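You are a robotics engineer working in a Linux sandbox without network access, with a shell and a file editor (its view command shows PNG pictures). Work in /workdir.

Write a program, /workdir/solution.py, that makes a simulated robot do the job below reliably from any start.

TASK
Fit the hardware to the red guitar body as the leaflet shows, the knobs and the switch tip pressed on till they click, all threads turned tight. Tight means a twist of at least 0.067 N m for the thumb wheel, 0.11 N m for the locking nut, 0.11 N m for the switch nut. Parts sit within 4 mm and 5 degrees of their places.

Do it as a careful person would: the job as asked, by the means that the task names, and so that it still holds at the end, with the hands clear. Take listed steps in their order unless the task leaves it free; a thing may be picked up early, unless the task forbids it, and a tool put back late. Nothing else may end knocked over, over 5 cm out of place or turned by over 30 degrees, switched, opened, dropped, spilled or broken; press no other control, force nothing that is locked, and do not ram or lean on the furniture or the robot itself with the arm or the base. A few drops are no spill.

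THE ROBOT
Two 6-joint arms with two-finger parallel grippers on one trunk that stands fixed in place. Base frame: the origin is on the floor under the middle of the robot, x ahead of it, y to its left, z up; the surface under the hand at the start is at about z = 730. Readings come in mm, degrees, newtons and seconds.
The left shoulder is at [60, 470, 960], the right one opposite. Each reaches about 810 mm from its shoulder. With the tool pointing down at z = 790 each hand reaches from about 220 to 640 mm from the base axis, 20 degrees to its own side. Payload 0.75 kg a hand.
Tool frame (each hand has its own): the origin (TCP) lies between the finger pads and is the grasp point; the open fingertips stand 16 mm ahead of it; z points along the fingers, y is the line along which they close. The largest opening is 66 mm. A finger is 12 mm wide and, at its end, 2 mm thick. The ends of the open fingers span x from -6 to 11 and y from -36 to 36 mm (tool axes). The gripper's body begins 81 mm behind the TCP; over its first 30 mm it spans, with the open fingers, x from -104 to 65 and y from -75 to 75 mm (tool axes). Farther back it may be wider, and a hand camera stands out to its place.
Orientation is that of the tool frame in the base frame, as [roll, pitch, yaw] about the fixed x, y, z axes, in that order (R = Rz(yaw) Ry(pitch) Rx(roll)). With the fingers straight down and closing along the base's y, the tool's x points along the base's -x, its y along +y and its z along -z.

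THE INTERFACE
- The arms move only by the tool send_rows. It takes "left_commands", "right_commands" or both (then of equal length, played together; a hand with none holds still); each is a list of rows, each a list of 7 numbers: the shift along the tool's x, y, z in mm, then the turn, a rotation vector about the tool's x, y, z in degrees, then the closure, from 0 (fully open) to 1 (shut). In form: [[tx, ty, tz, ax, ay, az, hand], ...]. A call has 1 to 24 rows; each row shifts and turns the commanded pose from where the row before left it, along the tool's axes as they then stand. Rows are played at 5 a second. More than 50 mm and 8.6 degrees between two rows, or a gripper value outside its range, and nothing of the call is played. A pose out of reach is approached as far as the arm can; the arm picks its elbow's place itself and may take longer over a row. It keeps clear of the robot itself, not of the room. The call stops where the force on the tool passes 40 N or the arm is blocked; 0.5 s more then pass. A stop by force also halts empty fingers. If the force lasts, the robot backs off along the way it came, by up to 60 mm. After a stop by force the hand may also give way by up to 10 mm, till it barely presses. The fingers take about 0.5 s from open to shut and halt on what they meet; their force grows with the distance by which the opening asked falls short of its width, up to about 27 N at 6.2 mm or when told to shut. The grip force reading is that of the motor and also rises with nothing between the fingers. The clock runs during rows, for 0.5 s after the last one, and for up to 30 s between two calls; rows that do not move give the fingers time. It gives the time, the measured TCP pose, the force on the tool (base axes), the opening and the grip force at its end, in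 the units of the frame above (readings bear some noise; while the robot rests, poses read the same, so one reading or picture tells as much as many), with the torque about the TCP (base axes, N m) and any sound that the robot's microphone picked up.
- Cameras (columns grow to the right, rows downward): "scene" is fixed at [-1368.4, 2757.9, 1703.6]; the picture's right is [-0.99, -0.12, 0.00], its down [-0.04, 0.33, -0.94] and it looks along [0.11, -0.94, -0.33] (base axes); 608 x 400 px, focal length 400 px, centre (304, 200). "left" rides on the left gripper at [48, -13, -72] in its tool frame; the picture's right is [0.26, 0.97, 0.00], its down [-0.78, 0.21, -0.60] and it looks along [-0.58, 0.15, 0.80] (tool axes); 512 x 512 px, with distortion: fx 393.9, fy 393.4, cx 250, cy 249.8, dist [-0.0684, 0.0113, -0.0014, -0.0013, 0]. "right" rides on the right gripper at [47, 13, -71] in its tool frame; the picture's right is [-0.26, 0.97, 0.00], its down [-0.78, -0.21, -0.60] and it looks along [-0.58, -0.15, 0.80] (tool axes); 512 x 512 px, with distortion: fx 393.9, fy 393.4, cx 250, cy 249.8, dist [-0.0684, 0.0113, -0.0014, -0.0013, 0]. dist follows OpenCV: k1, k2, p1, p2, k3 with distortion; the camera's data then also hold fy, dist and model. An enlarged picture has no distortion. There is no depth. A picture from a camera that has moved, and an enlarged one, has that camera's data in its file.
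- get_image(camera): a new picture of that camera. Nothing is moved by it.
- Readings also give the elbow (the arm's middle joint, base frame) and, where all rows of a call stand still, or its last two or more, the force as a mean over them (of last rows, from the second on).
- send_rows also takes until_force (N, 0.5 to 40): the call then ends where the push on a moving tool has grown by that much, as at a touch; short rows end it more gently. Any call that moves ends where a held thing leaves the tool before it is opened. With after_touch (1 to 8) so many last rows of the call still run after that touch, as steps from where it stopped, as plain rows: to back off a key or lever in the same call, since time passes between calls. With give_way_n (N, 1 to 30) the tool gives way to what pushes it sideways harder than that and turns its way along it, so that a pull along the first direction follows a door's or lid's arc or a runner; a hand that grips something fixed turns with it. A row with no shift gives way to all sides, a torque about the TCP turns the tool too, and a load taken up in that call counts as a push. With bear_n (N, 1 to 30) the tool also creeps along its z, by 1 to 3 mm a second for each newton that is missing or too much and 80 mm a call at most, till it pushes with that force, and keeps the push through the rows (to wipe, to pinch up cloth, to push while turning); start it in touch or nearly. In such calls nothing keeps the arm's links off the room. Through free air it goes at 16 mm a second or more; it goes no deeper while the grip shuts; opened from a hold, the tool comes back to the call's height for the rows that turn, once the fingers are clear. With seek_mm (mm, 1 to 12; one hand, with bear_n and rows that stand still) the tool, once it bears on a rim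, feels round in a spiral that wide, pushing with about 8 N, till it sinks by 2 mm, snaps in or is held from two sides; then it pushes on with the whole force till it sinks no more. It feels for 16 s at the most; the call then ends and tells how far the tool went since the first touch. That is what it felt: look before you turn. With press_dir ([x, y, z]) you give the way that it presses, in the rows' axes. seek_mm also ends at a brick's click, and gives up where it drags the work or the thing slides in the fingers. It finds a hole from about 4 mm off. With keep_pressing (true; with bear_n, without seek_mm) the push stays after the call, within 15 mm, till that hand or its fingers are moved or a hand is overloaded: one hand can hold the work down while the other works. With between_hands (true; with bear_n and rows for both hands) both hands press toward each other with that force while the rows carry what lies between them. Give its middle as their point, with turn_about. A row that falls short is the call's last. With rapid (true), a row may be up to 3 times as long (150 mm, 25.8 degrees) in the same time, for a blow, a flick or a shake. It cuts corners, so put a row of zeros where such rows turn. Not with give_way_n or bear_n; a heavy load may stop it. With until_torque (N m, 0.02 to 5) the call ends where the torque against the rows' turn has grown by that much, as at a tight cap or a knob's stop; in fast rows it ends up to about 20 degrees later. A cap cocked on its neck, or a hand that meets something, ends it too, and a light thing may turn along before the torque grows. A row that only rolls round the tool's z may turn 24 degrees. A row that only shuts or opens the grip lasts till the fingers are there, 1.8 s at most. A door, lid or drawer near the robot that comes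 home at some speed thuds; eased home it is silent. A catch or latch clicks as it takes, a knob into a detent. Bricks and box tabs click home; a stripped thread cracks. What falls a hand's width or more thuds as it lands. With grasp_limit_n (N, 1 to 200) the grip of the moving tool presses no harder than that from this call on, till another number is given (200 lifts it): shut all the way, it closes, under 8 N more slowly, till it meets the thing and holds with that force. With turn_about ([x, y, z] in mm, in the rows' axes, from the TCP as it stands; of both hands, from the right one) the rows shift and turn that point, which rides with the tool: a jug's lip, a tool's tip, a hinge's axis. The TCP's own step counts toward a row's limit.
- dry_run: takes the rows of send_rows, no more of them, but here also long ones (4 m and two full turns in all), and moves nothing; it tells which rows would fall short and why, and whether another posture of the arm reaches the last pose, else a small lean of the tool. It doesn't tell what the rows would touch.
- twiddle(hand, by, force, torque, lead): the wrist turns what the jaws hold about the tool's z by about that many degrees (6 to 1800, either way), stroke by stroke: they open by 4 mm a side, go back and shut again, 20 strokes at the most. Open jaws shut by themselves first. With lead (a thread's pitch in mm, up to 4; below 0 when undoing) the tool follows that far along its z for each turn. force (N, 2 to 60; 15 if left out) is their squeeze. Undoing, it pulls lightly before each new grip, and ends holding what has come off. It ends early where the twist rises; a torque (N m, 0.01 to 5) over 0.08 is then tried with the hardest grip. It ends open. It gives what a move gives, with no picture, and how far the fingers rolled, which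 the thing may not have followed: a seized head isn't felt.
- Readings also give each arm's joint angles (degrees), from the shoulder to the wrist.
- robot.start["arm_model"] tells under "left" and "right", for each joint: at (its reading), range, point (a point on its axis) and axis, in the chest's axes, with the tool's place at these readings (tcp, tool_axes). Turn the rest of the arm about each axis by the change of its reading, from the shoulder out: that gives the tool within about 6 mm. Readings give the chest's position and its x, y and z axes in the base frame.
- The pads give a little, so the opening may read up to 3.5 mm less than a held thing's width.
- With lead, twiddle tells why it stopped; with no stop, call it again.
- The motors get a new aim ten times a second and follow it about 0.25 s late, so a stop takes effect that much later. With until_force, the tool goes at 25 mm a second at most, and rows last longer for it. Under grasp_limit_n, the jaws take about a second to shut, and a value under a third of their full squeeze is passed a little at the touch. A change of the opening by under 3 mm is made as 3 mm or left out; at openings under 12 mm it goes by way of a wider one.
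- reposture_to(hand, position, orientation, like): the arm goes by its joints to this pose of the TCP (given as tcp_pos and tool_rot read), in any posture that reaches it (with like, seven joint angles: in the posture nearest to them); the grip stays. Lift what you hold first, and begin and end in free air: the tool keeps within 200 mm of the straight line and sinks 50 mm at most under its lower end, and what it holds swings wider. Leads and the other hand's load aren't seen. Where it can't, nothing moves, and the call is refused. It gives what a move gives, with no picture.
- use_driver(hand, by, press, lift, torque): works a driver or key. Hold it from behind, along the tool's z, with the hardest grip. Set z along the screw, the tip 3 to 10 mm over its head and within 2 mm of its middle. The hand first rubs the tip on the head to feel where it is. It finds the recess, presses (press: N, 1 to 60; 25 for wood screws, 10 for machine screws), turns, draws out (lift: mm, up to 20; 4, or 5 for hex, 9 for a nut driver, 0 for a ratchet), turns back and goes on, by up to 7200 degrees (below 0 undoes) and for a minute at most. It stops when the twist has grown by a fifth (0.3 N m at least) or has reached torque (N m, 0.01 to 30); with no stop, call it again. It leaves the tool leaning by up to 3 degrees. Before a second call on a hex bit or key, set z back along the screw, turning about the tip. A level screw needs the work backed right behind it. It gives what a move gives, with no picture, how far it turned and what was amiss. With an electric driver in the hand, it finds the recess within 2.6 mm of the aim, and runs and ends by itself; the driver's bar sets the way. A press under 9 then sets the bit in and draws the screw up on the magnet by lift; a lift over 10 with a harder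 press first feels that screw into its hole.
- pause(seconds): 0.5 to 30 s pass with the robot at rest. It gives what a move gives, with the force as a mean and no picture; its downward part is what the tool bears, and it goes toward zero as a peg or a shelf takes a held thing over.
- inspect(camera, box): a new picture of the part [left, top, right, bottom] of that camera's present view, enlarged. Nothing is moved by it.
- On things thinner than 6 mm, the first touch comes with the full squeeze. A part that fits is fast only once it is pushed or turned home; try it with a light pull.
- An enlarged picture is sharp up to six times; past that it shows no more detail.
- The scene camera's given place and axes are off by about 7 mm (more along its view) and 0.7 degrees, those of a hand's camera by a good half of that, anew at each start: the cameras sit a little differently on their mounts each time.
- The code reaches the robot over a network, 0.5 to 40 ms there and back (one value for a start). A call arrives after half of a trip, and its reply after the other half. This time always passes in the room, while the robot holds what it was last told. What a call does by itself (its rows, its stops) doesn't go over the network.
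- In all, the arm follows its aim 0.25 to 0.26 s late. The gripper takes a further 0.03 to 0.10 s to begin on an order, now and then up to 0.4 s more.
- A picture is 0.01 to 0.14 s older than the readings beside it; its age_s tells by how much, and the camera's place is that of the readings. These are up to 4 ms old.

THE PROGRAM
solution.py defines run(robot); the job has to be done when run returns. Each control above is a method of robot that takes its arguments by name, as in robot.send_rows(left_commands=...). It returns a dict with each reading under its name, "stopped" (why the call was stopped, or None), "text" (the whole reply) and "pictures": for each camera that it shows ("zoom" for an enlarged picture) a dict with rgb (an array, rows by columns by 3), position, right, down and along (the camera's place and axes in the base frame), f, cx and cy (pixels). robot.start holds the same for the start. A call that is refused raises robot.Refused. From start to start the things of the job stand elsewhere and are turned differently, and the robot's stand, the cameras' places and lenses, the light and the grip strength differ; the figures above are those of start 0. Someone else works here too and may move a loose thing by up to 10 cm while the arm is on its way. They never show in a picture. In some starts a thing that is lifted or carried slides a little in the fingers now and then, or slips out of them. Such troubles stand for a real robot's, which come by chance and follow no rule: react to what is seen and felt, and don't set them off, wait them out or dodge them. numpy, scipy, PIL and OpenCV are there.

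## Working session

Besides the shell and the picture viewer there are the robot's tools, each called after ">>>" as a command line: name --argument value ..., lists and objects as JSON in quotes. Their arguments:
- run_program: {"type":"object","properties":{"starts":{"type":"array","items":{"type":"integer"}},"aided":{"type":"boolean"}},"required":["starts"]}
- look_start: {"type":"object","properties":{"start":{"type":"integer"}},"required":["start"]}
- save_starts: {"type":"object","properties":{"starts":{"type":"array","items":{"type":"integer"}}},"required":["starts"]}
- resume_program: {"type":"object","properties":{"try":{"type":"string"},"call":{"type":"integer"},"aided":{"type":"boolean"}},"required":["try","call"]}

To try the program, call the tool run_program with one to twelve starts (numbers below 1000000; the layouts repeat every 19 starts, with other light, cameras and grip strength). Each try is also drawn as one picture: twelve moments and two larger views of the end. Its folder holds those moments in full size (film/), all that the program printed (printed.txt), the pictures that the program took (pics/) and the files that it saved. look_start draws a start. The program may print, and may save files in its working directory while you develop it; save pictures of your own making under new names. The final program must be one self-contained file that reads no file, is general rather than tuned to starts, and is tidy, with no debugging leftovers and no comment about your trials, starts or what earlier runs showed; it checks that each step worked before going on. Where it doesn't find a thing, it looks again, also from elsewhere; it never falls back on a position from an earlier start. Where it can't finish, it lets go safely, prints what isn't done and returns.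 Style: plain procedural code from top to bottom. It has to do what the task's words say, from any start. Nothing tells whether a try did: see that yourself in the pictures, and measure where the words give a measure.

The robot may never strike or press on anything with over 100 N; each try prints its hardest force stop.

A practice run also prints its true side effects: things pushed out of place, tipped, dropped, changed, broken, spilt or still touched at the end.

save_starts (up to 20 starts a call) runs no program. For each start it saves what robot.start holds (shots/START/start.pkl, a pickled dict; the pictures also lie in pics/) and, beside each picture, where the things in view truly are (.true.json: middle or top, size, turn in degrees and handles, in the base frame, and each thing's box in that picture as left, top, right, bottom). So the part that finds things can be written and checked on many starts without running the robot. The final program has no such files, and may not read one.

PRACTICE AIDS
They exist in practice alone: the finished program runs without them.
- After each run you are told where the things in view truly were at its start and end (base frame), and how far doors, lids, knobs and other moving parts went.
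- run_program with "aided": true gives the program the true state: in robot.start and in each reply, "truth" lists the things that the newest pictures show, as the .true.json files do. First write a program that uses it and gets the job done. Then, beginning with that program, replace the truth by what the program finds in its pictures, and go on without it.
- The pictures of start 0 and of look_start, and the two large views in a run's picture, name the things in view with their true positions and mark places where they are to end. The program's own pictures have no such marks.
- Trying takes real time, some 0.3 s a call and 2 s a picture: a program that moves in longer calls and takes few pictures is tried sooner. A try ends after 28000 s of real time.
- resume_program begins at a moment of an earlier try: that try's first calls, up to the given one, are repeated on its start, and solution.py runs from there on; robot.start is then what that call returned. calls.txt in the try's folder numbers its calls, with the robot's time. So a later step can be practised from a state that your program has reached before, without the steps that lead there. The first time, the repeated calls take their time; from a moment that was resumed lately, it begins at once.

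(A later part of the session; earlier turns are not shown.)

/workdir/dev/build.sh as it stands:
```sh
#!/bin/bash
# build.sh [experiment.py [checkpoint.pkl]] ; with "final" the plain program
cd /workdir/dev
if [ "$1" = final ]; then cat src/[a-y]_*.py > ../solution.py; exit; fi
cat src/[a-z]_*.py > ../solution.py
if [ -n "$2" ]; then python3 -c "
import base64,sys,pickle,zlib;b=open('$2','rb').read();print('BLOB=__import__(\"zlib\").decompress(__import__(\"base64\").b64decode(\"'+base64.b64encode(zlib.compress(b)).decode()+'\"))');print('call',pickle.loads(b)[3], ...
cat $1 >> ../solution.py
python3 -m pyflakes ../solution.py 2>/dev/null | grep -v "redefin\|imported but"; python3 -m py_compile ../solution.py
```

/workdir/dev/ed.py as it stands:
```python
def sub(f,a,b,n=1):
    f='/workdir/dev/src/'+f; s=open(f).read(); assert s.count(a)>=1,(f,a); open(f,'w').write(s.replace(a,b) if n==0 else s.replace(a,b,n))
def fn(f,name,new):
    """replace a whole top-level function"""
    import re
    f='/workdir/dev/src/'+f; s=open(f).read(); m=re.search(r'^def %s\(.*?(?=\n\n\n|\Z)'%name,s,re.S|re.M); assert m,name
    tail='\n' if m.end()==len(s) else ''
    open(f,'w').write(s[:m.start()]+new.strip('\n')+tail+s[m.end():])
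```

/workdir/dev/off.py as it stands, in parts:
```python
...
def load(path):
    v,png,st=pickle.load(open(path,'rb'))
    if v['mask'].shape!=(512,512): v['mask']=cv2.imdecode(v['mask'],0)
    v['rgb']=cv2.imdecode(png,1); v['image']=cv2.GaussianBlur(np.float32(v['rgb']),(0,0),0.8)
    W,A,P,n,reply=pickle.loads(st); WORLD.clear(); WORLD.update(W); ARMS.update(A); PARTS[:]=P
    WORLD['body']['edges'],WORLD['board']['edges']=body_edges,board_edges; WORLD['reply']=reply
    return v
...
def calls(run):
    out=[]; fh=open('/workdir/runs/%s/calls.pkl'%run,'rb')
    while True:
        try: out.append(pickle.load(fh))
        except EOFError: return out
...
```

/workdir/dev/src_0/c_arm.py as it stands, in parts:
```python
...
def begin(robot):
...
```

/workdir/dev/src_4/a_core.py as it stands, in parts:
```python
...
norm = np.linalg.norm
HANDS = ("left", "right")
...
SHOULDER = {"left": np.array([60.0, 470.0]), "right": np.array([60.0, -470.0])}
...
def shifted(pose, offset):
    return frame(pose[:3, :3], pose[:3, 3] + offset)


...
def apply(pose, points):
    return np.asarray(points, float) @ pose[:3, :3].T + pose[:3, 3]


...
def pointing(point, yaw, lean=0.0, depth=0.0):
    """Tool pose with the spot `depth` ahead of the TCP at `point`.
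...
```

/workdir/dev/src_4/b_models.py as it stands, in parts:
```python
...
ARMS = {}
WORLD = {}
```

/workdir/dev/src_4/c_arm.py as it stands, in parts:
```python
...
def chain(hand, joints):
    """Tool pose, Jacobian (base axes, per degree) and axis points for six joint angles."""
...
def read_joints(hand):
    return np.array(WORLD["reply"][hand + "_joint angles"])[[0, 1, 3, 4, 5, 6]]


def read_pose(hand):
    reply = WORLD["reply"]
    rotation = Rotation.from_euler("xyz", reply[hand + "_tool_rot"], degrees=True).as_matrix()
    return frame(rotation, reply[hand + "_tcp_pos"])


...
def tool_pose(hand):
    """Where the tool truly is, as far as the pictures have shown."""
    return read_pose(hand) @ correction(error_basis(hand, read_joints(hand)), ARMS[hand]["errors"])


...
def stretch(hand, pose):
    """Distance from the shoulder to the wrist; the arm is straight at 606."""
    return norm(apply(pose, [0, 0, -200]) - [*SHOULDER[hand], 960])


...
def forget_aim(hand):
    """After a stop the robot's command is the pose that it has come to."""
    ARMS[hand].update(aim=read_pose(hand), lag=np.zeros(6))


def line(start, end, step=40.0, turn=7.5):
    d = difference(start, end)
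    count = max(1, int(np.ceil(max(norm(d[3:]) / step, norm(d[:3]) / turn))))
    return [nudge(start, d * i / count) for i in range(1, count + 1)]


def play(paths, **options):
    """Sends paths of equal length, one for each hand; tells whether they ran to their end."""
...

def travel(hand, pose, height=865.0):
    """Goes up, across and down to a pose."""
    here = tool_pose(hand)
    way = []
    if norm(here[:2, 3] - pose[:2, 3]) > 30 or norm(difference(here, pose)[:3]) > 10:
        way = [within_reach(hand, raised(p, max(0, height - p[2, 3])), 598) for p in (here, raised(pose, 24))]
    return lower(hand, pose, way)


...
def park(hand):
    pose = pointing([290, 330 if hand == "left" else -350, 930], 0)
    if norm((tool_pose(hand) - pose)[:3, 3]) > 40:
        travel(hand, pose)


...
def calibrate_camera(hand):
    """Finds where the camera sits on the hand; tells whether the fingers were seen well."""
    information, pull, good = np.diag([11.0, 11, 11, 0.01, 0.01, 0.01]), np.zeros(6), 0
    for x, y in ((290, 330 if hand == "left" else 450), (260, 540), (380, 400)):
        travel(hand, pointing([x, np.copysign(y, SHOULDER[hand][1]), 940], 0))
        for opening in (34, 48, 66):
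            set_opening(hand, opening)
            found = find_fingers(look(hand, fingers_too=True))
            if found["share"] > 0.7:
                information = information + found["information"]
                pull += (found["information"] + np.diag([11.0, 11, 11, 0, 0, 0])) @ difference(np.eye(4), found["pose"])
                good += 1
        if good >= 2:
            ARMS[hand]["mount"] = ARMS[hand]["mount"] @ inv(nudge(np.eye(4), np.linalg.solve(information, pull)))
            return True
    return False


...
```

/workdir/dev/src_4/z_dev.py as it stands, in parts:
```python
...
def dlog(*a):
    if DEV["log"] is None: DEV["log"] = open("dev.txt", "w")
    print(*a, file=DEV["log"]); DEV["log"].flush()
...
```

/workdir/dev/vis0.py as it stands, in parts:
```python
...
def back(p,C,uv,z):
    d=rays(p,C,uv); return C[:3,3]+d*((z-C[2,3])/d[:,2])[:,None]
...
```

View /workdir/pics/m1.png

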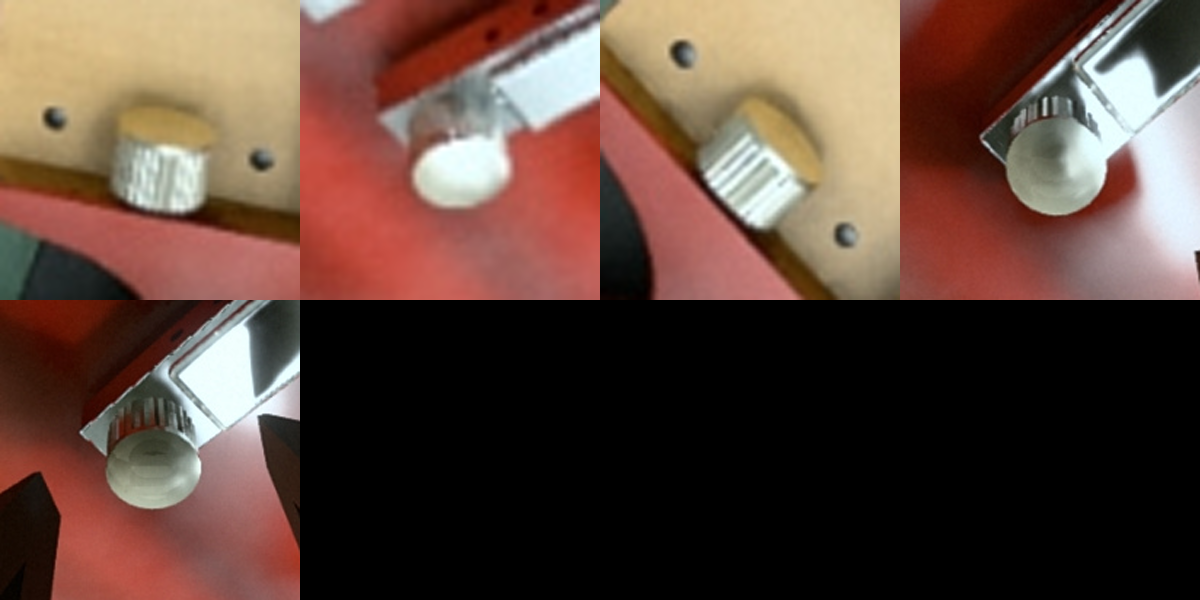

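```bash
cd /workdir/dev; cat ed.py; cat x21.py; python3 - <<'E'
from ed import *
sub('src/c_arm.py','''def travel(hand, pose, height=865.0):
    """Goes up, across and down to a pose."""
    here = tool_pose(hand)
''','''def bend_elbow(hand, least):
    """Bends an arm that is straighter than that by its joints, as rows cannot bring a straight arm back."""
    joints = read_joints(hand)
    if joints[2] < least:
        joints += np.array([0, -0.7, 1, 0, -0.3, 0]) * (45 - joints[2])
        pose = chain(hand, joints)[0]
        WORLD["reply"] = WORLD["robot"].reposture_to(
            hand=hand, position=pose[:3, 3].tolist(), like=np.insert(joints, 2, 0).tolist(),
            orientation=Rotation.from_matrix(pose[:3, :3]).as_euler("xyz", degrees=True).tolist())
        forget_aim(hand)


def travel(hand, pose, height=865.0):
    """Goes up, across and down to a pose."""
    bend_elbow(hand, 9)
    here = tool_pose(hand)
''')
sub('src/c_arm.py','''    information, pull, good = np.diag([11.0, 11, 11, 0.01, 0.01, 0.01]), np.zeros(6), 0
''','''    information, pull, good = np.diag([11.0, 11, 11, 0.01, 0.01, 0.01]), np.zeros(6), 0
    bend_elbow(hand, 28)
''')
E
python3 - <<'E'
import off,pickle,numpy as np
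from off import *
for s in (75,15,4,3):
    st=pickle.load(open('../shots/%d/start.pkl'%s,'rb'))
    class R: start=st
    begin(R)
    j=read_joints('left'); print(j, chain('left',j)[0][:3,3], read_pose('left')[:3,3])
    for a in (0.5,0.6,0.7):
      for t in (.5,1):
        P=chain('left',j+np.array([0,-a,1,0,a-1,0])*(45-j[2])*t)[0]; print(a,t,P[:3,3],P[:3,2],stretch('left',P))
E
```

```text
def sub(f,a,b,n=1):
    f='/workdir/dev/src/'+f; s=open(f).read(); assert s.count(a)>=1,(f,a); open(f,'w').write(s.replace(a,b) if n==0 else s.replace(a,b,n))
def fn(f,name,new):
    """replace a whole top-level function"""
    import re
    f='/workdir/dev/src/'+f; s=open(f).read(); m=re.search(r'^def %s\(.*?(?=\n\n\n|\Z)'%name,s,re.S|re.M); assert m,name
    tail='\n' if m.end()==len(s) else ''
    open(f,'w').write(s[:m.start()]+new.strip('\n')+tail+s[m.end():])
def run(robot):
    begin(robot)
    prepare(); find_again("right", "board")
[ 59.4  61.8  10.6   0.  110.1  59. ] [350.25 -20.46 940.59] [350.2 -20.3 940.1]
0.5 0.5 [347.04 -15.05 939.54] [-0.02  0.04 -1.  ] 599.6947224500473
0.5 1 [337.29   1.45 934.46] [-0.02  0.04 -1.  ] 579.8899959576692
0.6 0.5 [344.18 -10.2  956.63] [-0.02  0.04 -1.  ] 599.7057051647149
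0.6 1 [331.47  11.29 967.33] [-0.02  0.04 -1.  ] 579.9117899381035
0.7 0.5 [341.05  -4.92 973.55] [-0.02  0.04 -1.  ] 599.7165322439147
0.7 1 [324.66  22.8  999.45] [-0.02  0.04 -1.  ] 579.932920580776
[ 59.2  57.7  15.3   0.  107.9  58.9] [351.53 -19.04 958.04] [350.9 -18.8 957.4]
0.5 0.5 [347.6  -12.45 956.18] [-0.01  0.01 -1.  ] 597.8159396033415
0.5 1 [338.82   2.28 951.04] [-0.01  0.01 -1.  ] 579.9339209671119
0.6 0.5 [344.9   -7.93 970.75] [-0.01  0.01 -1.  ] 597.8245622758735
0.6 1 [333.38  11.39 979.15] [-0.01  0.01 -1.  ] 579.9510175427089
0.7 0.5 [342.01  -3.08 985.17] [-0.01  0.01 -1.  ] 597.833049931802
0.7 1 [ 327.21   21.75 1006.67] [-0.01  0.01 -1.  ] 579.9675502224368
[ 59.1  57.1  16.6   0.  107.5  58.8] [351.89 -17.35 957.56] [351.8 -17.6 957.8]
0.5 0.5 [347.81 -10.54 955.57] [-0.01  0.02 -1.  ] 597.1783559101639
0.5 1 [339.3    3.68 950.6 ] [-0.01  0.02 -1.  ] 579.8813381241229
0.6 0.5 [345.24  -6.25 969.5 ] [-0.01  0.02 -1.  ] 597.1869220160137
0.6 1 [334.11  12.35 977.5 ] [-0.01  0.02 -1.  ] 579.8983976862012
0.7 0.5 [342.49  -1.65 983.29] [-0.01  0.02 -1.  ] 597.1954221827742
0.7 1 [ 328.25   22.14 1003.87] [-0.01  0.02 -1.  ] 579.9151716109217
[ 66.4  53.3  20.1   0.1 107.7  66. ] [283.97 -43.18 977.66] [284.4 -43.2 977.5]
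0.5 0.5 [280.64 -35.58 975.14] [-0.01  0.02 -1.  ] 595.5978821046075
0.5 1 [274.69 -21.98 970.1 ] [-0.01  0.02 -1.  ] 579.934541480055
0.6 0.5 [278.72 -31.19 987.16] [-0.01  0.02 -1.  ] 595.60463509066
0.6 1 [270.84 -13.17 993.38] [-0.01  0.02 -1.  ] 579.9479454172745
0.7 0.5 [276.7  -26.55 999.07] [-0.01  0.02 -1.  ] 595.611295692015
0.7 1 [ 266.59   -3.43 1016.23] [-0.01  0.02 -1.  ] 579.960966647357Traceback (most recent call last):
  File "<stdin>", line 2, in <module>
  File "/workdir/dev/ed.py", line 2, in sub
    f='/workdir/dev/src/'+f; s=open(f).read(); assert s.count(a)>=1,(f,a); open(f,'w').write(s.replace(a,b) if n==0 else s.replace(a,b,n))
                               ~~~~^^^
FileNotFoundError: [Errno 2] No such file or directory: '/workdir/dev/src/src/c_arm.py'
```

```bash
cd /workdir/dev; python3 - <<'E'
from ed import *
sub('c_arm.py','''def travel(hand, pose, height=865.0):
    """Goes up, across and down to a pose."""
    here = tool_pose(hand)
''','''def bend_elbow(hand, least):
    """Bends an elbow that is straighter than that by the joints, as rows cannot bring a straight arm back."""
    joints = read_joints(hand)
    if joints[2] < least:
        joints += np.array([0, -0.6, 1, 0, -0.4, 0]) * (45 - joints[2])
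        pose = chain(hand, joints)[0]
        WORLD["reply"] = WORLD["robot"].reposture_to(
            hand=hand, position=pose[:3, 3].tolist(), like=np.insert(joints, 2, 0).tolist(),
            orientation=Rotation.from_matrix(pose[:3, :3]).as_euler("xyz", degrees=True).tolist())
        forget_aim(hand)


def travel(hand, pose, height=865.0):
    """Goes up, across and down to a pose."""
    bend_elbow(hand, 9)
    here = tool_pose(hand)
''')
sub('c_arm.py','''    information, pull, good = np.diag([11.0, 11, 11, 0.01, 0.01, 0.01]), np.zeros(6), 0
''','''    information, pull, good = np.diag([11.0, 11, 11, 0.01, 0.01, 0.01]), np.zeros(6), 0
    bend_elbow(hand, 28)
''')
E
cat > x33.py <<'E'
def run(robot):
    begin(robot)
    for hand in HANDS: calibrate_camera(hand)
    # drive the left arm straight, then recover
    travel("left", pointing([350, 20, 950], 0))
    a = ARMS["left"]["aim"]
    play({"left": line(a, shifted(a, [35, -55, 0]), 15)})
    dlog("joints", read_joints("left"))
    park("left")
    dlog("joints", read_joints("left"), tool_pose("left")[:3, 3])
E
./build.sh x33.py
```

```text
(no output)
```

>>> run_program --starts '[75,15,4]' --aided true

```text
start 75: the program ran to its end; ended at 27 s after 20 calls; force stops 0; side effects: none; picture: runs/060_start75/film.png
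truly, at the start (base frame, mm): open-coil pickup middle [503.0, 239.0, 742.0], turned -86.0 degrees; pickup ring middle [558.0, -380.0, 749.0], turned -102.0 degrees; covered pickup middle [364.0, 251.0, 742.0], turned -69.0 degrees; pickup ring middle [538.0, -478.0, 749.0], turned -102.0 degrees; guitar bridge middle [656.0, 240.0, 736.0], turned -89.0 degrees; tailpiece middle [569.0, 309.0, 737.0], turned -100.0 degrees; switch washer middle [474.0, -342.0, 748.0], turned -102.0 degrees; thumb wheel middle [419.0, -316.0, 749.0], turned -102.0 degrees; locking nut middle [396.0, -426.0, 746.0], turned -102.0 degrees; thumb wheel middle [407.0, -371.0, 749.0], turned -102.0 degrees; locking nut middle [384.0, -480.0, 746.0], turned -102.0 degrees; switch nut middle [460.0, -410.0, 751.0], turned -102.0 degrees; switch tip middle [447.0, -474.0, 749.0], turned -102.0 degrees; guitar body middle [557.0, -30.0, 770.0], turned -90.0 degrees; parts board middle [460.0, -410.0, 740.0], turned -102.0 degrees
truly, at the end (base frame, mm): open-coil pickup middle [503.0, 239.0, 742.0], turned -86.0 degrees; pickup ring middle [558.0, -380.0, 749.0], turned -102.0 degrees; covered pickup middle [364.0, 251.0, 742.0], turned -69.0 degrees; pickup ring middle [538.0, -478.0, 749.0], turned -102.0 degrees; guitar bridge middle [656.0, 240.0, 736.0], turned -89.0 degrees; tailpiece middle [569.0, 309.0, 737.0], turned -100.0 degrees; switch washer middle [474.0, -342.0, 748.0], turned -102.0 degrees; locking nut middle [396.0, -426.0, 746.0], turned -102.0 degrees; thumb wheel middle [407.0, -371.0, 749.0], turned -102.0 degrees; locking nut middle [384.0, -480.0, 746.0], turned -102.0 degrees; volume knob middle [360.0, -304.0, 747.0], turned -102.0 degrees; volume knob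 middle [337.0, -413.0, 747.0], turned -102.0 degrees; tone knob middle [348.0, -359.0, 747.0], turned -102.0 degrees; tone knob middle [325.0, -468.0, 747.0], turned -102.0 degrees; switch nut middle [460.0, -410.0, 751.0], turned -102.0 degrees; switch tip middle [447.0, -474.0, 749.0], turned -102.0 degrees

start 15: the program ran to its end; ended at 25 s after 18 calls; force stops 0; side effects: none; picture: runs/060_start15/film.png
truly, at the start (base frame, mm): open-coil pickup middle [396.0, 250.0, 742.0], turned -71.0 degrees; pickup ring middle [683.0, -352.0, 749.0], turned -82.0 degrees; covered pickup middle [474.0, 344.0, 742.0], turned -86.0 degrees; pickup ring middle [696.0, -451.0, 749.0], turned -82.0 degrees; tailpiece middle [634.0, 345.0, 737.0], turned -57.0 degrees; switch washer middle [591.0, -345.0, 748.0], turned -82.0 degrees; thumb wheel middle [529.0, -339.0, 749.0], turned -82.0 degrees; locking nut middle [545.0, -450.0, 746.0], turned -82.0 degrees; thumb wheel middle [537.0, -395.0, 749.0], turned -82.0 degrees; locking nut middle [553.0, -506.0, 746.0], turned -82.0 degrees; volume knob middle [470.0, -348.0, 747.0], turned -82.0 degrees; volume knob middle [485.0, -459.0, 747.0], turned -82.0 degrees; tone knob middle [478.0, -403.0, 747.0], turned -82.0 degrees; tone knob middle [493.0, -514.0, 747.0], turned -82.0 degrees; switch nut middle [600.0, -414.0, 751.0], turned -82.0 degrees; switch tip middle [609.0, -479.0, 749.0], turned -82.0 degrees
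truly, at the end (base frame, mm): open-coil pickup middle [396.0, 250.0, 742.0], turned -71.0 degrees; pickup ring middle [683.0, -352.0, 749.0], turned -82.0 degrees; covered pickup middle [474.0, 344.0, 742.0], turned -86.0 degrees; pickup ring middle [696.0, -451.0, 749.0], turned -82.0 degrees; guitar bridge middle [569.0, 244.0, 736.0], turned -86.0 degrees; tailpiece middle [634.0, 345.0, 737.0], turned -57.0 degrees; switch washer middle [591.0, -345.0, 748.0], turned -82.0 degrees; thumb wheel middle [529.0, -339.0, 749.0], turned -82.0 degrees; locking nut middle [545.0, -450.0, 746.0], turned -82.0 degrees; thumb wheel middle [537.0, -395.0, 749.0], turned -82.0 degrees; locking nut middle [553.0, -506.0, 746.0], turned -82.0 degrees; volume knob middle [470.0, -348.0, 747.0], turned -82.0 degrees; volume knob middle [485.0, -459.0, 747.0], turned -82.0 degrees; tone knob middle [478.0, -403.0, 747.0], turned -82.0 degrees; tone knob middle [493.0, -514.0, 747.0], turned -82.0 degrees; switch nut middle [600.0, -414.0, 751.0], turned -82.0 degrees

start 4: the program ran to its end; ended at 25 s after 18 calls; force stops 0; side effects: none; picture: runs/060_start4/film.png
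truly, at the start (base frame, mm): open-coil pickup middle [418.0, 263.0, 742.0], turned -75.0 degrees; pickup ring middle [621.0, -431.0, 749.0], turned -114.0 degrees; covered pickup middle [460.0, 329.0, 742.0], turned -87.0 degrees; pickup ring middle [581.0, -523.0, 749.0], turned -114.0 degrees; guitar bridge middle [719.0, 266.0, 736.0], turned -71.0 degrees; tailpiece middle [606.0, 302.0, 737.0], turned -98.0 degrees; switch washer middle [546.0, -377.0, 748.0], turned -114.0 degrees; locking nut middle [452.0, -443.0, 746.0], turned -114.0 degrees; thumb wheel middle [475.0, -391.0, 749.0], turned -114.0 degrees; locking nut middle [430.0, -494.0, 746.0], turned -114.0 degrees; volume knob middle [442.0, -316.0, 747.0], turned -114.0 degrees; volume knob middle [397.0, -419.0, 747.0], turned -114.0 degrees; tone knob middle [420.0, -367.0, 747.0], turned -114.0 degrees; tone knob middle [375.0, -470.0, 747.0], turned -114.0 degrees; switch nut middle [518.0, -441.0, 751.0], turned -114.0 degrees; switch tip middle [492.0, -501.0, 749.0], turned -114.0 degrees
truly, at the end (base frame, mm): open-coil pickup middle [418.0, 263.0, 742.0], turned -75.0 degrees; pickup ring middle [621.0, -431.0, 749.0], turned -114.0 degrees; covered pickup middle [460.0, 329.0, 742.0], turned -87.0 degrees; pickup ring middle [581.0, -523.0, 749.0], turned -114.0 degrees; guitar bridge middle [719.0, 266.0, 736.0], turned -71.0 degrees; tailpiece middle [606.0, 302.0, 737.0], turned -98.0 degrees; switch washer middle [546.0, -377.0, 748.0], turned -114.0 degrees; thumb wheel middle [497.0, -340.0, 749.0], turned -114.0 degrees; locking nut middle [452.0, -443.0, 746.0], turned -114.0 degrees; thumb wheel middle [475.0, -391.0, 749.0], turned -114.0 degrees; locking nut middle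 [430.0, -494.0, 746.0], turned -114.0 degrees; volume knob middle [397.0, -419.0, 747.0], turned -114.0 degrees; tone knob middle [420.0, -367.0, 747.0], turned -114.0 degrees; tone knob middle [375.0, -470.0, 747.0], turned -114.0 degrees; switch nut middle [518.0, -441.0, 751.0], turned -114.0 degrees; switch tip middle [492.0, -501.0, 749.0], turned -114.0 degrees
```

```bash
cd /workdir/dev; for s in 75 15 4; do grep -v '^    f' ../runs/060_start$s/dev.txt | cut -c1-250; echo; done
```

```text
#1 1s reposture_to {'hand': 'left', 'position': [331.4674909967938, 11.285025481090596, 967.3272447542557], 'like': [59.4, 41.16, 0.0, 45.0, 0.0, 96.33999999999999, 59.0], 'orientation': [177.85717509533788, -1.2409482427602707, 179.67413713715538]} 
#2 2s reposture_to {'hand': 'left', 'position': [320.0284534545144, 30.625798643705238, 991.9199218894839], 'like': [59.4, 38.64, 0.0, 45.0, 0.0, 102.56, 59.0], 'orientation': [174.67907182467218, -3.1397226342516507, 179.79542405803758]} l [327.6, 1
!3 7s   l [327.3, 17.4, 966.2] F[-4.5, 7.1, -6.3] Mz-0.02 o65.9/0.3 stopped in row 17 (left hand): the arm was blocked; the commanded pose is now the measured one 
#4 8s   l [327.6, 17.0, 970.3] F[4.2, -6.9, 2.0] Mz0.02 o33.8/0.0  
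#6 9s   l [327.3, 16.8, 970.5] F[3.1, -5.5, 1.7] Mz0.02 o47.9/0.2  
#8 10s   l [327.8, 16.8, 969.6] F[-3.5, 5.8, -3.5] Mz0.03 o65.9/0.0  
= calibrate_camera left -> True calls 0-9 t=10 cpu 0.6
#10 13s   r [290.3, -450.3, 938.8] F[0.0, -0.1, 3.9] Mz0.01 o65.9/0.0  
#11 14s   r [290.6, -450.3, 938.0] F[1.8, 0.9, 2.7] Mz0.01 o33.8/0.0  
#13 15s   r [290.5, -450.3, 937.9] F[3.0, 0.2, 3.7] Mz0.02 o47.9/0.0  
#15 16s   r [290.4, -450.3, 937.7] F[1.8, 0.2, 2.2] Mz-0.02 o65.9/0.1  
= calibrate_camera right -> True calls 9-16 t=16 cpu 0.5
#17 18s reposture_to {'hand': 'left', 'position': [307.17160843540637, 51.07240699900561, 1003.887442118531], 'like': [59.4, 37.7, 0.0, 45.0, 0.2, 109.39999999999999, 59.0], 'orientation': [169.68559632321052, -6.316172378875337, -179.8284478833761]}
#18 21s   l [350.1, 20.4, 948.4] F[7.5, -10.7, 1.3] Mz-0.01 o65.9/0.1  
!19 23s   l [371.3, -12.6, 959.6] F[-5.2, 6.9, -1.4] Mz-0.02 o65.9/0.1  {'left hand out of reach, approached as far as the arm can': 'row 4 (row 4: the arm is stretched; short by 13.0 mm and 0.0 degrees)'}
joints [ 57.1  56.6  17.1   0.1 105.4  57.3]
#20 27s   l [287.4, 329.6, 928.2] F[0.1, 0.2, 2.5] Mz-0.02 o65.9/0.1  
joints [ 31.4 -10.9 128.3   0.5  62.9  30.7] [287.4 329.6 928.2]

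#1 1s reposture_to {'hand': 'left', 'position': [333.38228994174375, 11.393570716842671, 979.1470204776884], 'like': [59.2, 39.88, 0.0, 45.0, 0.0, 96.02000000000001, 58.9], 'orientation': [179.23320947148474, -0.4183200324801655, 179.7477905558654]} 
#2 6s   l [287.6, 329.7, 943.8] F[0.4, 0.5, 3.1] Mz0.02 o65.9/0.0  
#3 6s   l [286.9, 330.1, 942.3] F[2.4, -1.0, 1.6] Mz0.05 o33.9/0.0  
#5 7s   l [287.0, 330.0, 942.2] F[1.1, -0.2, 1.9] Mz-0.04 o48.0/0.1  
#7 8s   l [287.0, 330.0, 942.1] F[0.4, -0.7, 1.8] Mz0.01 o65.9/0.0  
= calibrate_camera left -> True calls 0-8 t=8 cpu 0.5
#9 12s   r [289.7, -449.6, 939.4] F[0.8, 0.1, 3.5] Mz0.01 o65.9/0.0  
#10 13s   r [290.3, -449.6, 938.9] F[0.1, 0.3, 3.0] Mz-0.01 o33.9/0.0  
#12 14s   r [289.8, -449.6, 938.4] F[1.3, 0.6, 2.8] Mz0.05 o48.0/0.1  
#14 15s   r [289.8, -449.8, 938.3] F[-0.5, -0.2, 3.0] Mz0.01 o65.9/0.1  
= calibrate_camera right -> True calls 8-15 t=15 cpu 0.4
#16 19s   l [349.7, 20.1, 950.5] F[3.8, -6.3, 2.6] Mz-0.02 o65.9/0.2  
!17 21s   l [371.0, -14.5, 954.8] F[-2.5, 3.8, -0.2] Mz0.01 o65.9/0.0  {'left hand out of reach, approached as far as the arm can': 'row 4 (row 4: the arm is stretched; short by 12.0 mm and 0.0 degrees)'}
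joints [ 57.7  58.4  14.6  -1.2 106.4  58. ]
#18 25s   l [289.9, 330.4, 928.9] F[0.4, 0.0, 2.9] Mz0.01 o65.9/0.0  
joints [ 31.  -10.7 127.9   0.4  63.   30.7] [289.9 330.4 928.9]

#1 1s reposture_to {'hand': 'left', 'position': [334.11243290368253, 12.347863140410883, 977.5041430044269], 'like': [59.1, 40.06, 0.0, 45.0, 0.0, 96.14, 58.8], 'orientation': [178.9687065497079, -0.577570561410787, 179.74792835901775]} l [333.7, 12.
#2 6s   l [288.7, 330.1, 943.6] F[1.2, 0.4, 2.0] Mz-0.01 o66.0/0.1  
#3 6s   l [288.5, 330.0, 942.5] F[-1.3, 0.6, -0.2] Mz0.01 o34.0/0.0  
#5 8s   l [288.5, 330.0, 942.5] F[-0.9, 0.1, 1.7] Mz0.0 o48.0/0.0  
#7 9s   l [288.8, 329.9, 942.3] F[2.6, -1.8, 2.1] Mz-0.01 o66.0/0.1  
= calibrate_camera left -> True calls 0-8 t=9 cpu 0.8
#9 12s   r [290.6, -450.7, 939.9] F[-0.2, -0.8, 3.0] Mz0.01 o66.0/0.0  
#10 13s   r [290.9, -450.8, 938.8] F[0.2, 0.7, 2.1] Mz0.05 o34.0/0.0  
#12 14s   r [290.6, -450.8, 938.6] F[0.4, -0.1, 1.0] Mz-0.02 o48.0/0.1  
#14 15s   r [290.3, -450.8, 937.8] F[-1.8, -0.1, -0.3] Mz0.0 o66.0/0.1  
= calibrate_camera right -> True calls 8-15 t=15 cpu 0.7
#16 19s   l [348.9, 19.9, 948.1] F[1.0, -0.8, -1.3] Mz-0.01 o66.0/0.1  
!17 21s   l [369.0, -14.1, 955.3] F[-2.4, 4.4, 0.4] Mz-0.04 o66.0/0.1  {'left hand out of reach, approached as far as the arm can': 'row 4 (row 4: the arm is stretched; short by 12.0 mm and 0.0 degrees)'}
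joints [ 57.8  57.7  15.9  -1.  106.1  58. ]
#18 25s   l [289.5, 329.3, 928.2] F[0.6, 0.0, 2.2] Mz-0.02 o66.0/0.1  
joints [ 31.3 -10.6 128.    0.2  62.8  31.1] [289.5 329.3 928.2]
```

```bash
cd /workdir/dev; python3 - <<'E'
import off
for n,name,kw,r in off.calls('060_start75'):
    if n in (1,2,3,4,8,16,17,18,19,20): print(n,name,r['time_s'],r['left_tcp_pos'],r['left_tool_rot'],r['left_joint angles'],r['left_elbow'],r['left_wrist_force'],r['left_moment'],{k:v for k,v in r.items() if not k.startswith(('left_','right_','chest','time','text'))})
import pickle
s=pickle.load(open('../shots/75/start.pkl','rb')); print({k:v for k,v in s.items() if k.startswith('left')}); print(s['arm_model']['left'])
E
```

```text
1 reposture_to 1.4 [340.2, -3.3, 957.3] [174.8, -3.1, 179.8] [59.4, 64.5, 0.0, 1.9, 0.0, 119.8, 59.0] [211.0, 215.0, 1036.3] [4.6, -7.2, 3.9] [-0.18, -0.05, -0.02] {'stopped': None}
2 reposture_to 2.3 [327.6, 16.8, 969.3] [169.7, -6.3, -179.9] [59.4, 63.6, 0.0, 1.9, 0.2, 126.6, 59.0] [209.9, 216.0, 1040.0] [-0.3, 1.2, -5.2] [-0.14, -0.14, 0.02] {'stopped': None}
3 send_rows 6.8 [327.3, 17.4, 966.2] [169.2, -6.6, -179.8] [59.4, 63.7, 0.0, 2.5, 0.2, 126.6, 59.0] [209.9, 216.0, 1040.0] [-4.5, 7.1, -6.3] [0.12, 0.08, -0.02] {'stopped': 'stopped in row 17 (left hand): the arm was blocked; the commanded pose is now the measured one', "left joints allow a turn about the tool's z of": [0.0, 0.0], 'stops so far': 1, 'stopped in row 17 (left hand)': 'the arm was blocked; the commanded pose is now the measured one'}
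4 send_rows 7.7 [327.6, 17.0, 970.3] [169.7, -6.3, -179.9] [59.4, 63.5, 0.0, 1.9, 0.2, 126.7, 59.0] [209.9, 216.0, 1041.1] [4.2, -6.9, 2.0] [-0.15, -0.09, 0.02] {'stopped': None, "left joints allow a turn about the tool's z of": [0.0, 0.0], 'stops so far': 1}
8 send_rows 9.9 [327.8, 16.8, 969.6] [169.7, -6.3, -179.9] [59.4, 63.6, 0.0, 1.9, 0.2, 126.6, 59.0] [209.9, 215.9, 1039.9] [-3.5, 5.8, -3.5] [0.16, 0.02, 0.03] {'stopped': None, "left joints allow a turn about the tool's z of": [0.0, 0.0], 'stops so far': 1}
17 reposture_to 18.2 [307.5, 50.9, 988.5] [168.1, -7.2, -179.6] [59.4, 39.3, 0.0, 45.3, 0.2, 109.3, 59.1] [180.1, 266.9, 1154.0] [1.6, -1.7, -0.3] [-0.17, -0.03, 0.0] {'stopped': None, 'stops so far': 1}
18 send_rows 21.1 [350.1, 20.4, 948.4] [-179.8, 0.0, -180.0] [57.1, 39.0, 0.0, 52.5, 0.1, 88.4, 57.1] [188.1, 273.0, 1156.3] [7.5, -10.7, 1.3] [0.16, 0.05, -0.01] {'stopped': None, "left joints allow a turn about the tool's z of": [230.0, -110.0], 'stops so far': 1}
19 send_rows 22.6 [371.3, -12.6, 959.6] [-179.2, 0.4, -179.9] [57.1, 56.6, 0.0, 17.1, 0.1, 105.4, 57.3] [213.9, 232.2, 1075.0] [-5.2, 6.9, -1.4] [-0.08, -0.07, -0.02] {'stopped': None, 'left hand out of reach, approached as far as the arm can': 'row 4 (row 4: the arm is stretched; short by 13.0 mm and 0.0 degrees)', "left joints allow a turn about the tool's z of": [230.0, -110.0], 'stops so far': 1}
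20 send_rows 26.8 [287.4, 329.6, 928.2] [-179.7, -0.4, 179.7] [31.4, -10.9, 0.0, 128.3, 0.5, 62.9, 30.7] [60.8, 468.9, 1265.9] [0.1, 0.2, 2.5] [0.1, 0.16, -0.02] {'stopped': None, "left joints allow a turn about the tool's z of": [200.0, -140.0], 'stops so far': 1}
{'left_tcp_pos': [350.2, -20.3, 940.1], 'left_tool_rot': [177.8, -1.3, 179.7], 'left_wrist_force': [-0.5, 0.4, -0.1], 'left_moment': [0.14, 0.1, 0.04], 'left_opening': 65.9, 'left_finger_force': 0.0, 'left_joint angles': [59.4, 61.8, 0.0, 10.6, 0.0, 110.1, 59.0], 'left_elbow': [209.0, 217.9, 1048.9]}
{'at': [59.36, 61.84, 0.0, 10.58, 0.04, 110.15, 58.99], 'range': [[-175.0, 175.0], [-104.0, 70.0], [0.0, 0.0], [2.0, 178.0], [-175.0, 175.0], [-105.0, 126.0], [-175.0, 175.0]], 'point': [[60.0, 470.0, -48.1], [60.0, 470.0, 0.0], [60.0, 470.0, 0.0], [209.1, 218.3, 89.1], [306.3, 54.2, 149.5], [354.9, -27.8, 179.7], [352.4, -23.8, 75.1]], 'axis': [[0.0, 0.0, -1.0], [0.8604, 0.5097, 0.0], [0.0, 0.0, 0.0], [0.8604, 0.5097, 0.0], [-0.4859, 0.8202, -0.302], [0.8605, 0.5095, -0.0007], [0.0234, -0.0382, 0.999]], 'slides': [False, False, False, False, False, False, False], 'tcp': [350.3, -20.1, -19.8], 'tool_axes': [[-0.9997, 0.0054, 0.0229], [0.0062, 0.9993, 0.0381], [-0.0226, 0.0382, -0.999]]}
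```

View /workdir/runs/060_start75/film.png

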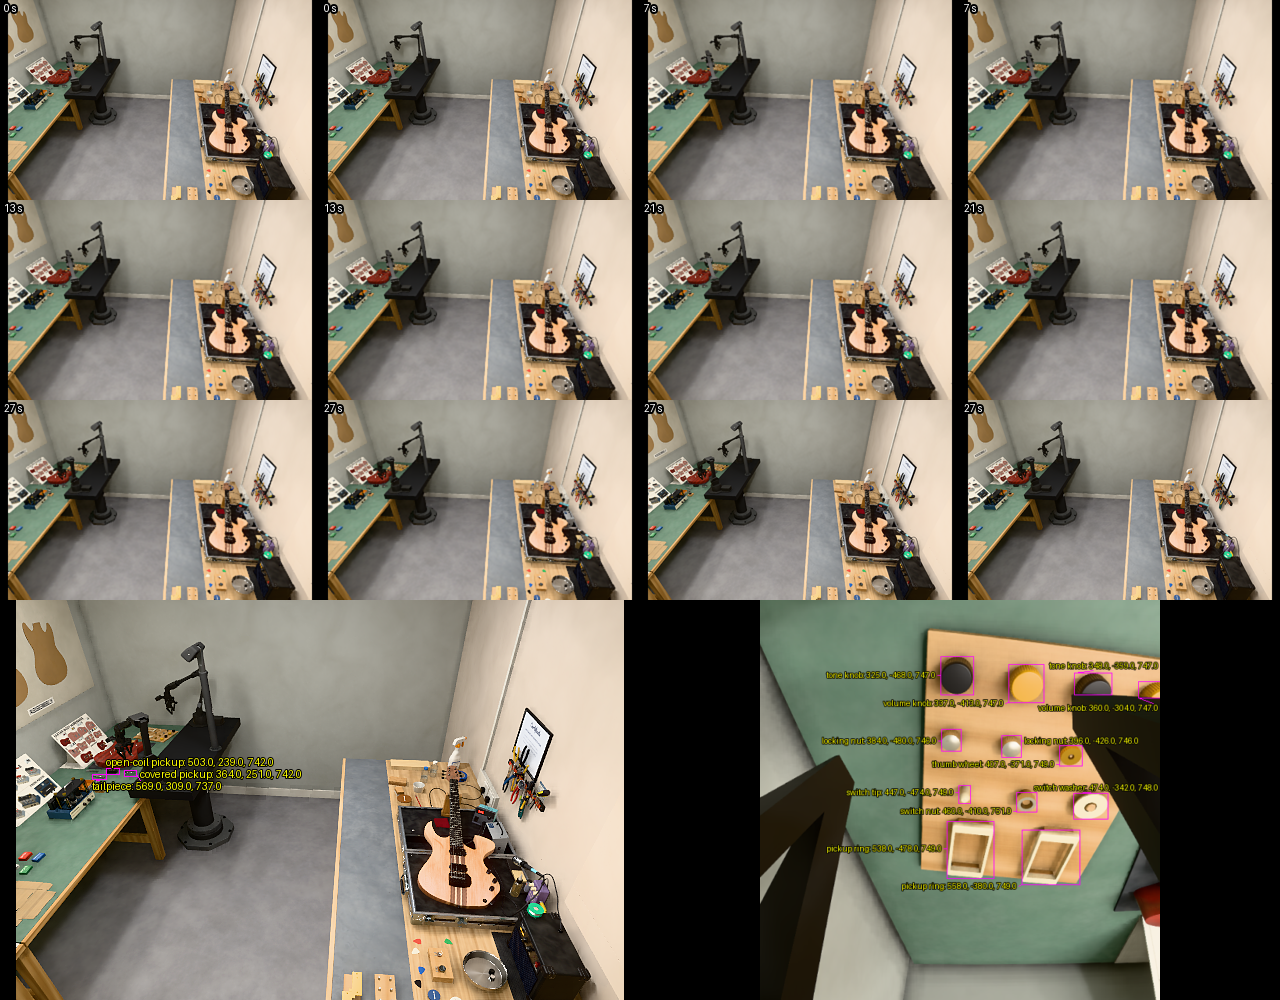

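```bash
cd /workdir/dev; python3 - <<'E'
from ed import *
fn('c_arm.py','bend_elbow','''
def bend_elbow(hand, least):
    """Bends an elbow that is straighter than that by the joints, as rows cannot bring a straight arm back."""
    for _ in range(4):
        joints = read_joints(hand)
        if joints[2] > least:
            return
        joints += np.array([0, -0.6, 1, 0, -0.4, 0]) * (90 - joints[2])
        pose = chain(hand, joints)[0]
        WORLD["reply"] = WORLD["robot"].reposture_to(
            hand=hand, position=pose[:3, 3].tolist(), like=np.insert(joints, 2, 0).tolist(),
            orientation=Rotation.from_matrix(pose[:3, :3]).as_euler("xyz", degrees=True).tolist())
        forget_aim(hand)
''')
sub('c_arm.py','bend_elbow(hand, 9)','bend_elbow(hand, 13)')
sub('c_arm.py','bend_elbow(hand, 28)','bend_elbow(hand, 22)')
E
cat > x33.py <<'E'
def rp(hand, joints):
    pose = chain(hand, np.array(joints, float))[0]
    try:
        WORLD["reply"] = WORLD["robot"].reposture_to(hand=hand, position=pose[:3, 3].tolist(), like=np.insert(np.array(joints, float), 2, 0).tolist(),
            orientation=Rotation.from_matrix(pose[:3, :3]).as_euler("xyz", degrees=True).tolist())
    except WORLD["robot"].Refused as e: dlog("refused", e)
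    forget_aim(hand)
    dlog("JJ rp", read_joints(hand), read_pose(hand)[:3, 3])
def run(robot):
    begin(robot)
    dlog("JJ start", read_joints("left"))
    calibrate_camera("left")
    dlog("JJ cal", read_joints("left"), read_pose("left")[:3, 3])
    for j in ([59, 64, 4, 0, 112, 59], [30, 66, 6, 0, 100, 30]):
        rp("left", j)
        park("left")
        dlog("JJ parked", read_joints("left"), tool_pose("left")[:3, 3])
E
./build.sh x33.py
```

```text
(no output)
```

>>> run_program --starts '[75,15]' --aided true

```text
start 75: the program ran to its end; ended at 37 s after 27 calls; force stops 0; side effects: none; picture: runs/061_start75/film.png
truly, at the start (base frame, mm): open-coil pickup middle [503.0, 239.0, 742.0], turned -86.0 degrees; pickup ring middle [558.0, -380.0, 749.0], turned -102.0 degrees; covered pickup middle [364.0, 251.0, 742.0], turned -69.0 degrees; pickup ring middle [538.0, -478.0, 749.0], turned -102.0 degrees; guitar bridge middle [656.0, 240.0, 736.0], turned -89.0 degrees; tailpiece middle [569.0, 309.0, 737.0], turned -100.0 degrees; switch washer middle [474.0, -342.0, 748.0], turned -102.0 degrees; thumb wheel middle [419.0, -316.0, 749.0], turned -102.0 degrees; locking nut middle [396.0, -426.0, 746.0], turned -102.0 degrees; thumb wheel middle [407.0, -371.0, 749.0], turned -102.0 degrees; locking nut middle [384.0, -480.0, 746.0], turned -102.0 degrees; switch nut middle [460.0, -410.0, 751.0], turned -102.0 degrees; switch tip middle [447.0, -474.0, 749.0], turned -102.0 degrees; guitar body middle [557.0, -30.0, 770.0], turned -90.0 degrees; parts board middle [460.0, -410.0, 740.0], turned -102.0 degrees
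truly, at the end (base frame, mm): open-coil pickup middle [503.0, 239.0, 742.0], turned -86.0 degrees; pickup ring middle [558.0, -380.0, 749.0], turned -102.0 degrees; covered pickup middle [364.0, 251.0, 742.0], turned -69.0 degrees; pickup ring middle [538.0, -478.0, 749.0], turned -102.0 degrees; guitar bridge middle [656.0, 240.0, 736.0], turned -89.0 degrees; tailpiece middle [569.0, 309.0, 737.0], turned -100.0 degrees; switch washer middle [474.0, -342.0, 748.0], turned -102.0 degrees; thumb wheel middle [419.0, -316.0, 749.0], turned -102.0 degrees; locking nut middle [396.0, -426.0, 746.0], turned -102.0 degrees; thumb wheel middle [407.0, -371.0, 749.0], turned -102.0 degrees; locking nut middle [384.0, -480.0, 746.0], turned -102.0 degrees; switch nut middle [460.0, -410.0, 751.0], turned -102.0 degrees; switch tip middle [447.0, -474.0, 749.0], turned -102.0 degrees; guitar body middle [557.0, -30.0, 770.0], turned -90.0 degrees; valve middle [453.0, 475.0, 779.0], turned -90.0 degrees; parts board middle [460.0, -410.0, 740.0], turned -102.0 degrees

start 15: the program ran to its end; ended at 24 s after 12 calls; force stops 0; side effects: none; picture: runs/061_start15/film.png
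truly, at the start (base frame, mm): open-coil pickup middle [396.0, 250.0, 742.0], turned -71.0 degrees; pickup ring middle [683.0, -352.0, 749.0], turned -82.0 degrees; covered pickup middle [474.0, 344.0, 742.0], turned -86.0 degrees; pickup ring middle [696.0, -451.0, 749.0], turned -82.0 degrees; tailpiece middle [634.0, 345.0, 737.0], turned -57.0 degrees; switch washer middle [591.0, -345.0, 748.0], turned -82.0 degrees; thumb wheel middle [529.0, -339.0, 749.0], turned -82.0 degrees; locking nut middle [545.0, -450.0, 746.0], turned -82.0 degrees; thumb wheel middle [537.0, -395.0, 749.0], turned -82.0 degrees; locking nut middle [553.0, -506.0, 746.0], turned -82.0 degrees; volume knob middle [470.0, -348.0, 747.0], turned -82.0 degrees; volume knob middle [485.0, -459.0, 747.0], turned -82.0 degrees; tone knob middle [478.0, -403.0, 747.0], turned -82.0 degrees; tone knob middle [493.0, -514.0, 747.0], turned -82.0 degrees; switch nut middle [600.0, -414.0, 751.0], turned -82.0 degrees; switch tip middle [609.0, -479.0, 749.0], turned -82.0 degrees
truly, at the end (base frame, mm): open-coil pickup middle [396.0, 250.0, 742.0], turned -71.0 degrees; pickup ring middle [683.0, -352.0, 749.0], turned -82.0 degrees; covered pickup middle [474.0, 344.0, 742.0], turned -86.0 degrees; pickup ring middle [696.0, -451.0, 749.0], turned -82.0 degrees; guitar bridge middle [569.0, 244.0, 736.0], turned -86.0 degrees; tailpiece middle [634.0, 345.0, 737.0], turned -57.0 degrees; switch washer middle [591.0, -345.0, 748.0], turned -82.0 degrees; thumb wheel middle [529.0, -339.0, 749.0], turned -82.0 degrees; locking nut middle [545.0, -450.0, 746.0], turned -82.0 degrees; thumb wheel middle [537.0, -395.0, 749.0], turned -82.0 degrees; locking nut middle [553.0, -506.0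, 746.0], turned -82.0 degrees; volume knob middle [470.0, -348.0, 747.0], turned -82.0 degrees; volume knob middle [485.0, -459.0, 747.0], turned -82.0 degrees; tone knob middle [478.0, -403.0, 747.0], turned -82.0 degrees; tone knob middle [493.0, -514.0, 747.0], turned -82.0 degrees; switch nut middle [600.0, -414.0, 751.0], turned -82.0 degrees
```

```bash
cd /workdir/dev; python3 - <<'E'
import off
for run in ('061_start75','061_start15'):
  for n,name,kw,r in off.calls(run):
    print(n,name,r['time_s'],r['left_tcp_pos'],r['left_joint angles'],r['stopped'],[k for k in r if 'reach' in k])
E
grep -h "JJ\|refused" ../runs/061_start*/dev.txt
```

```text
1 reposture_to 2.3 [339.8, -2.7, 961.0] [59.4, 64.1, 0.0, 1.9, 0.0, 120.0, 59.0] None []
2 reposture_to 3.1 [330.3, 13.2, 964.0] [59.4, 64.1, 0.0, 1.9, 0.0, 125.4, 59.0] None []
3 reposture_to 4.0 [328.1, 17.4, 965.7] [59.4, 64.0, 0.0, 1.9, -0.1, 126.7, 59.0] None []
4 reposture_to 4.7 [328.1, 17.3, 966.1] [59.4, 64.0, 0.0, 1.9, -0.1, 126.7, 59.0] None []
5 reposture_to 5.5 [328.2, 17.4, 966.4] [59.4, 63.9, 0.0, 1.8, -0.1, 126.7, 59.0] None []
6 reposture_to 6.2 [328.2, 17.4, 966.7] [59.4, 63.9, 0.0, 1.8, -0.1, 126.7, 59.0] None []
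7 reposture_to 6.9 [328.2, 17.3, 967.2] [59.4, 63.9, 0.0, 1.8, -0.1, 126.7, 59.0] None []
8 reposture_to 7.6 [328.2, 17.3, 967.5] [59.4, 63.9, 0.0, 1.8, -0.1, 126.7, 59.0] None []
9 send_rows 12.2 [551.6, 283.3, 987.5] [21.4, 60.7, 0.0, 3.7, -2.1, 125.9, 20.7] stopped in row 17 (left hand): the arm was blocked; the commanded pose is now the measured one []
10 send_rows 13.1 [550.8, 283.7, 998.0] [21.4, 60.5, 0.0, 1.8, -2.1, 126.7, 20.7] None []
12 send_rows 14.2 [551.0, 283.5, 992.8] [21.4, 60.6, 0.0, 2.8, -2.1, 126.3, 20.7] None []
14 send_rows 15.4 [550.4, 283.7, 998.6] [21.4, 60.4, 0.0, 1.9, -2.1, 126.7, 20.7] None []
16 reposture_to 17.1 [351.8, -22.2, 943.7] [59.3, 63.3, 0.0, 7.0, 0.1, 111.2, 58.9] None []
17 reposture_to 19.5 [341.8, -0.9, 963.5] [59.1, 63.8, 0.0, 1.9, 0.1, 120.1, 59.0] None []
18 reposture_to 20.3 [332.2, 14.6, 966.5] [59.1, 63.8, 0.0, 1.9, 0.1, 125.4, 59.0] None []
19 reposture_to 21.2 [329.8, 18.1, 969.1] [59.1, 63.6, 0.0, 1.9, 0.2, 126.7, 59.0] None []
20 reposture_to 21.9 [329.8, 18.1, 969.4] [59.1, 63.6, 0.0, 1.8, 0.2, 126.7, 59.0] None []
21 send_rows 26.4 [441.6, 108.1, 971.5] [44.0, 63.5, 0.0, 1.5, -1.8, 126.8, 43.4] stopped in row 17 (left hand): the arm was blocked; the commanded pose is now the measured one []
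22 reposture_to 27.8 [587.9, 167.2, 911.9] [29.8, 64.8, 0.0, 10.3, 0.0, 98.6, 30.0] None []
23 reposture_to 30.1 [567.7, 178.2, 932.8] [29.8, 66.8, 0.0, 1.9, 0.1, 109.4, 30.0] None []
24 reposture_to 31.0 [554.6, 185.7, 933.0] [29.8, 66.8, 0.0, 1.9, 0.1, 113.6, 30.0] None []
25 reposture_to 31.8 [537.7, 195.7, 935.4] [29.8, 66.7, 0.0, 1.9, 0.1, 119.3, 30.0] None []
26 reposture_to 32.7 [524.3, 203.4, 938.5] [29.8, 66.7, 0.0, 1.9, 0.1, 123.9, 30.0] None []
27 send_rows 37.0 [524.3, 202.7, 938.4] [29.8, 66.7, 0.0, 2.0, 0.3, 123.8, 30.0] stopped in row 16 (left hand): the arm was blocked; the commanded pose is now the measured one []
1 reposture_to 2.2 [272.5, 114.6, 960.3] [59.1, 14.6, 0.0, 90.0, 0.0, 78.1, 58.8] None []
2 send_rows 5.8 [287.4, 329.6, 942.3] [31.0, -12.7, 0.0, 127.0, 1.0, 65.2, 30.7] None []
3 send_rows 6.8 [286.8, 329.3, 941.9] [31.0, -12.7, 0.0, 127.1, 1.2, 65.2, 30.6] None []
5 send_rows 8.0 [286.5, 329.5, 941.0] [31.0, -12.7, 0.0, 127.3, 1.2, 65.0, 30.6] None []
7 send_rows 9.2 [286.6, 329.8, 940.9] [31.1, -12.7, 0.0, 127.3, 0.9, 65.0, 30.9] None []
9 reposture_to 12.2 [353.8, -20.2, 942.4] [58.9, 55.5, 0.0, 22.8, 0.3, 102.6, 58.8] None []
10 send_rows 16.5 [288.7, 329.8, 928.9] [31.5, -10.9, 0.0, 128.1, 0.0, 62.8, 31.5] None []
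11 reposture_to 19.4 [586.0, 163.9, 913.0] [30.2, 60.9, 0.0, 18.0, 0.1, 94.5, 30.1] None []
12 send_rows 23.6 [290.9, 333.0, 926.2] [30.8, -10.9, 0.0, 128.7, -0.2, 61.8, 30.9] None []
JJ start [ 59.2  57.7  15.3   0.  107.9  58.9]
JJ cal [ 31.1 -12.7 127.3   0.9  65.   30.9] [286.6 329.8 940.9]
JJ rp [ 58.9  55.5  22.8   0.3 102.6  58.8] [353.8 -20.2 942.4]
JJ parked [ 31.5 -10.9 128.1   0.   62.8  31.5] [288.7 329.8 928.9]
JJ rp [30.2 60.9 18.   0.1 94.5 30.1] [586.  163.9 913. ]
JJ parked [ 30.8 -10.9 128.7  -0.2  61.8  30.9] [290.9 333.  926.2]
JJ start [ 59.4  61.8  10.6   0.  110.1  59. ]
JJ cal [ 21.4  60.4   1.9  -2.1 126.7  20.7] [550.4 283.7 998.6]
JJ rp [ 59.3  63.3   7.    0.1 111.2  58.9] [351.8 -22.2 943.7]
JJ parked [ 44.   63.5   1.5  -1.8 126.8  43.4] [441.6 108.1 971.5]
JJ rp [29.8 64.8 10.3  0.  98.6 30. ] [587.9 167.2 911.9]
JJ parked [ 29.8  66.7   2.    0.3 123.8  30. ] [524.3 202.7 938.4]
```

```bash
cd /workdir/dev; cat > x33.py <<'E'
def run(robot):
    begin(robot)
    hand = "left"
    dlog("JJ start", read_joints(hand))
    for out in (4, 10, 20, 35):
        here = read_pose(hand)
        way = apply(here, [0, 0, -200]) - [*SHOULDER[hand], 960]
        goal = shifted(here, out * way / norm(way))
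        play({hand: line(ARMS[hand]["aim"], goal, 10) + [goal] * 3})
        dlog("JJ out", out, read_joints(hand), read_pose(hand)[:3, 3])
        if read_joints(hand)[2] > 14.5: break
    travel(hand, pointing([290, 330, 930], 0))
    dlog("JJ parked", read_joints("left"), tool_pose("left")[:3, 3])
def bend_elbow(*a): pass
E
./build.sh x33.py
```

```text
(no output)
```

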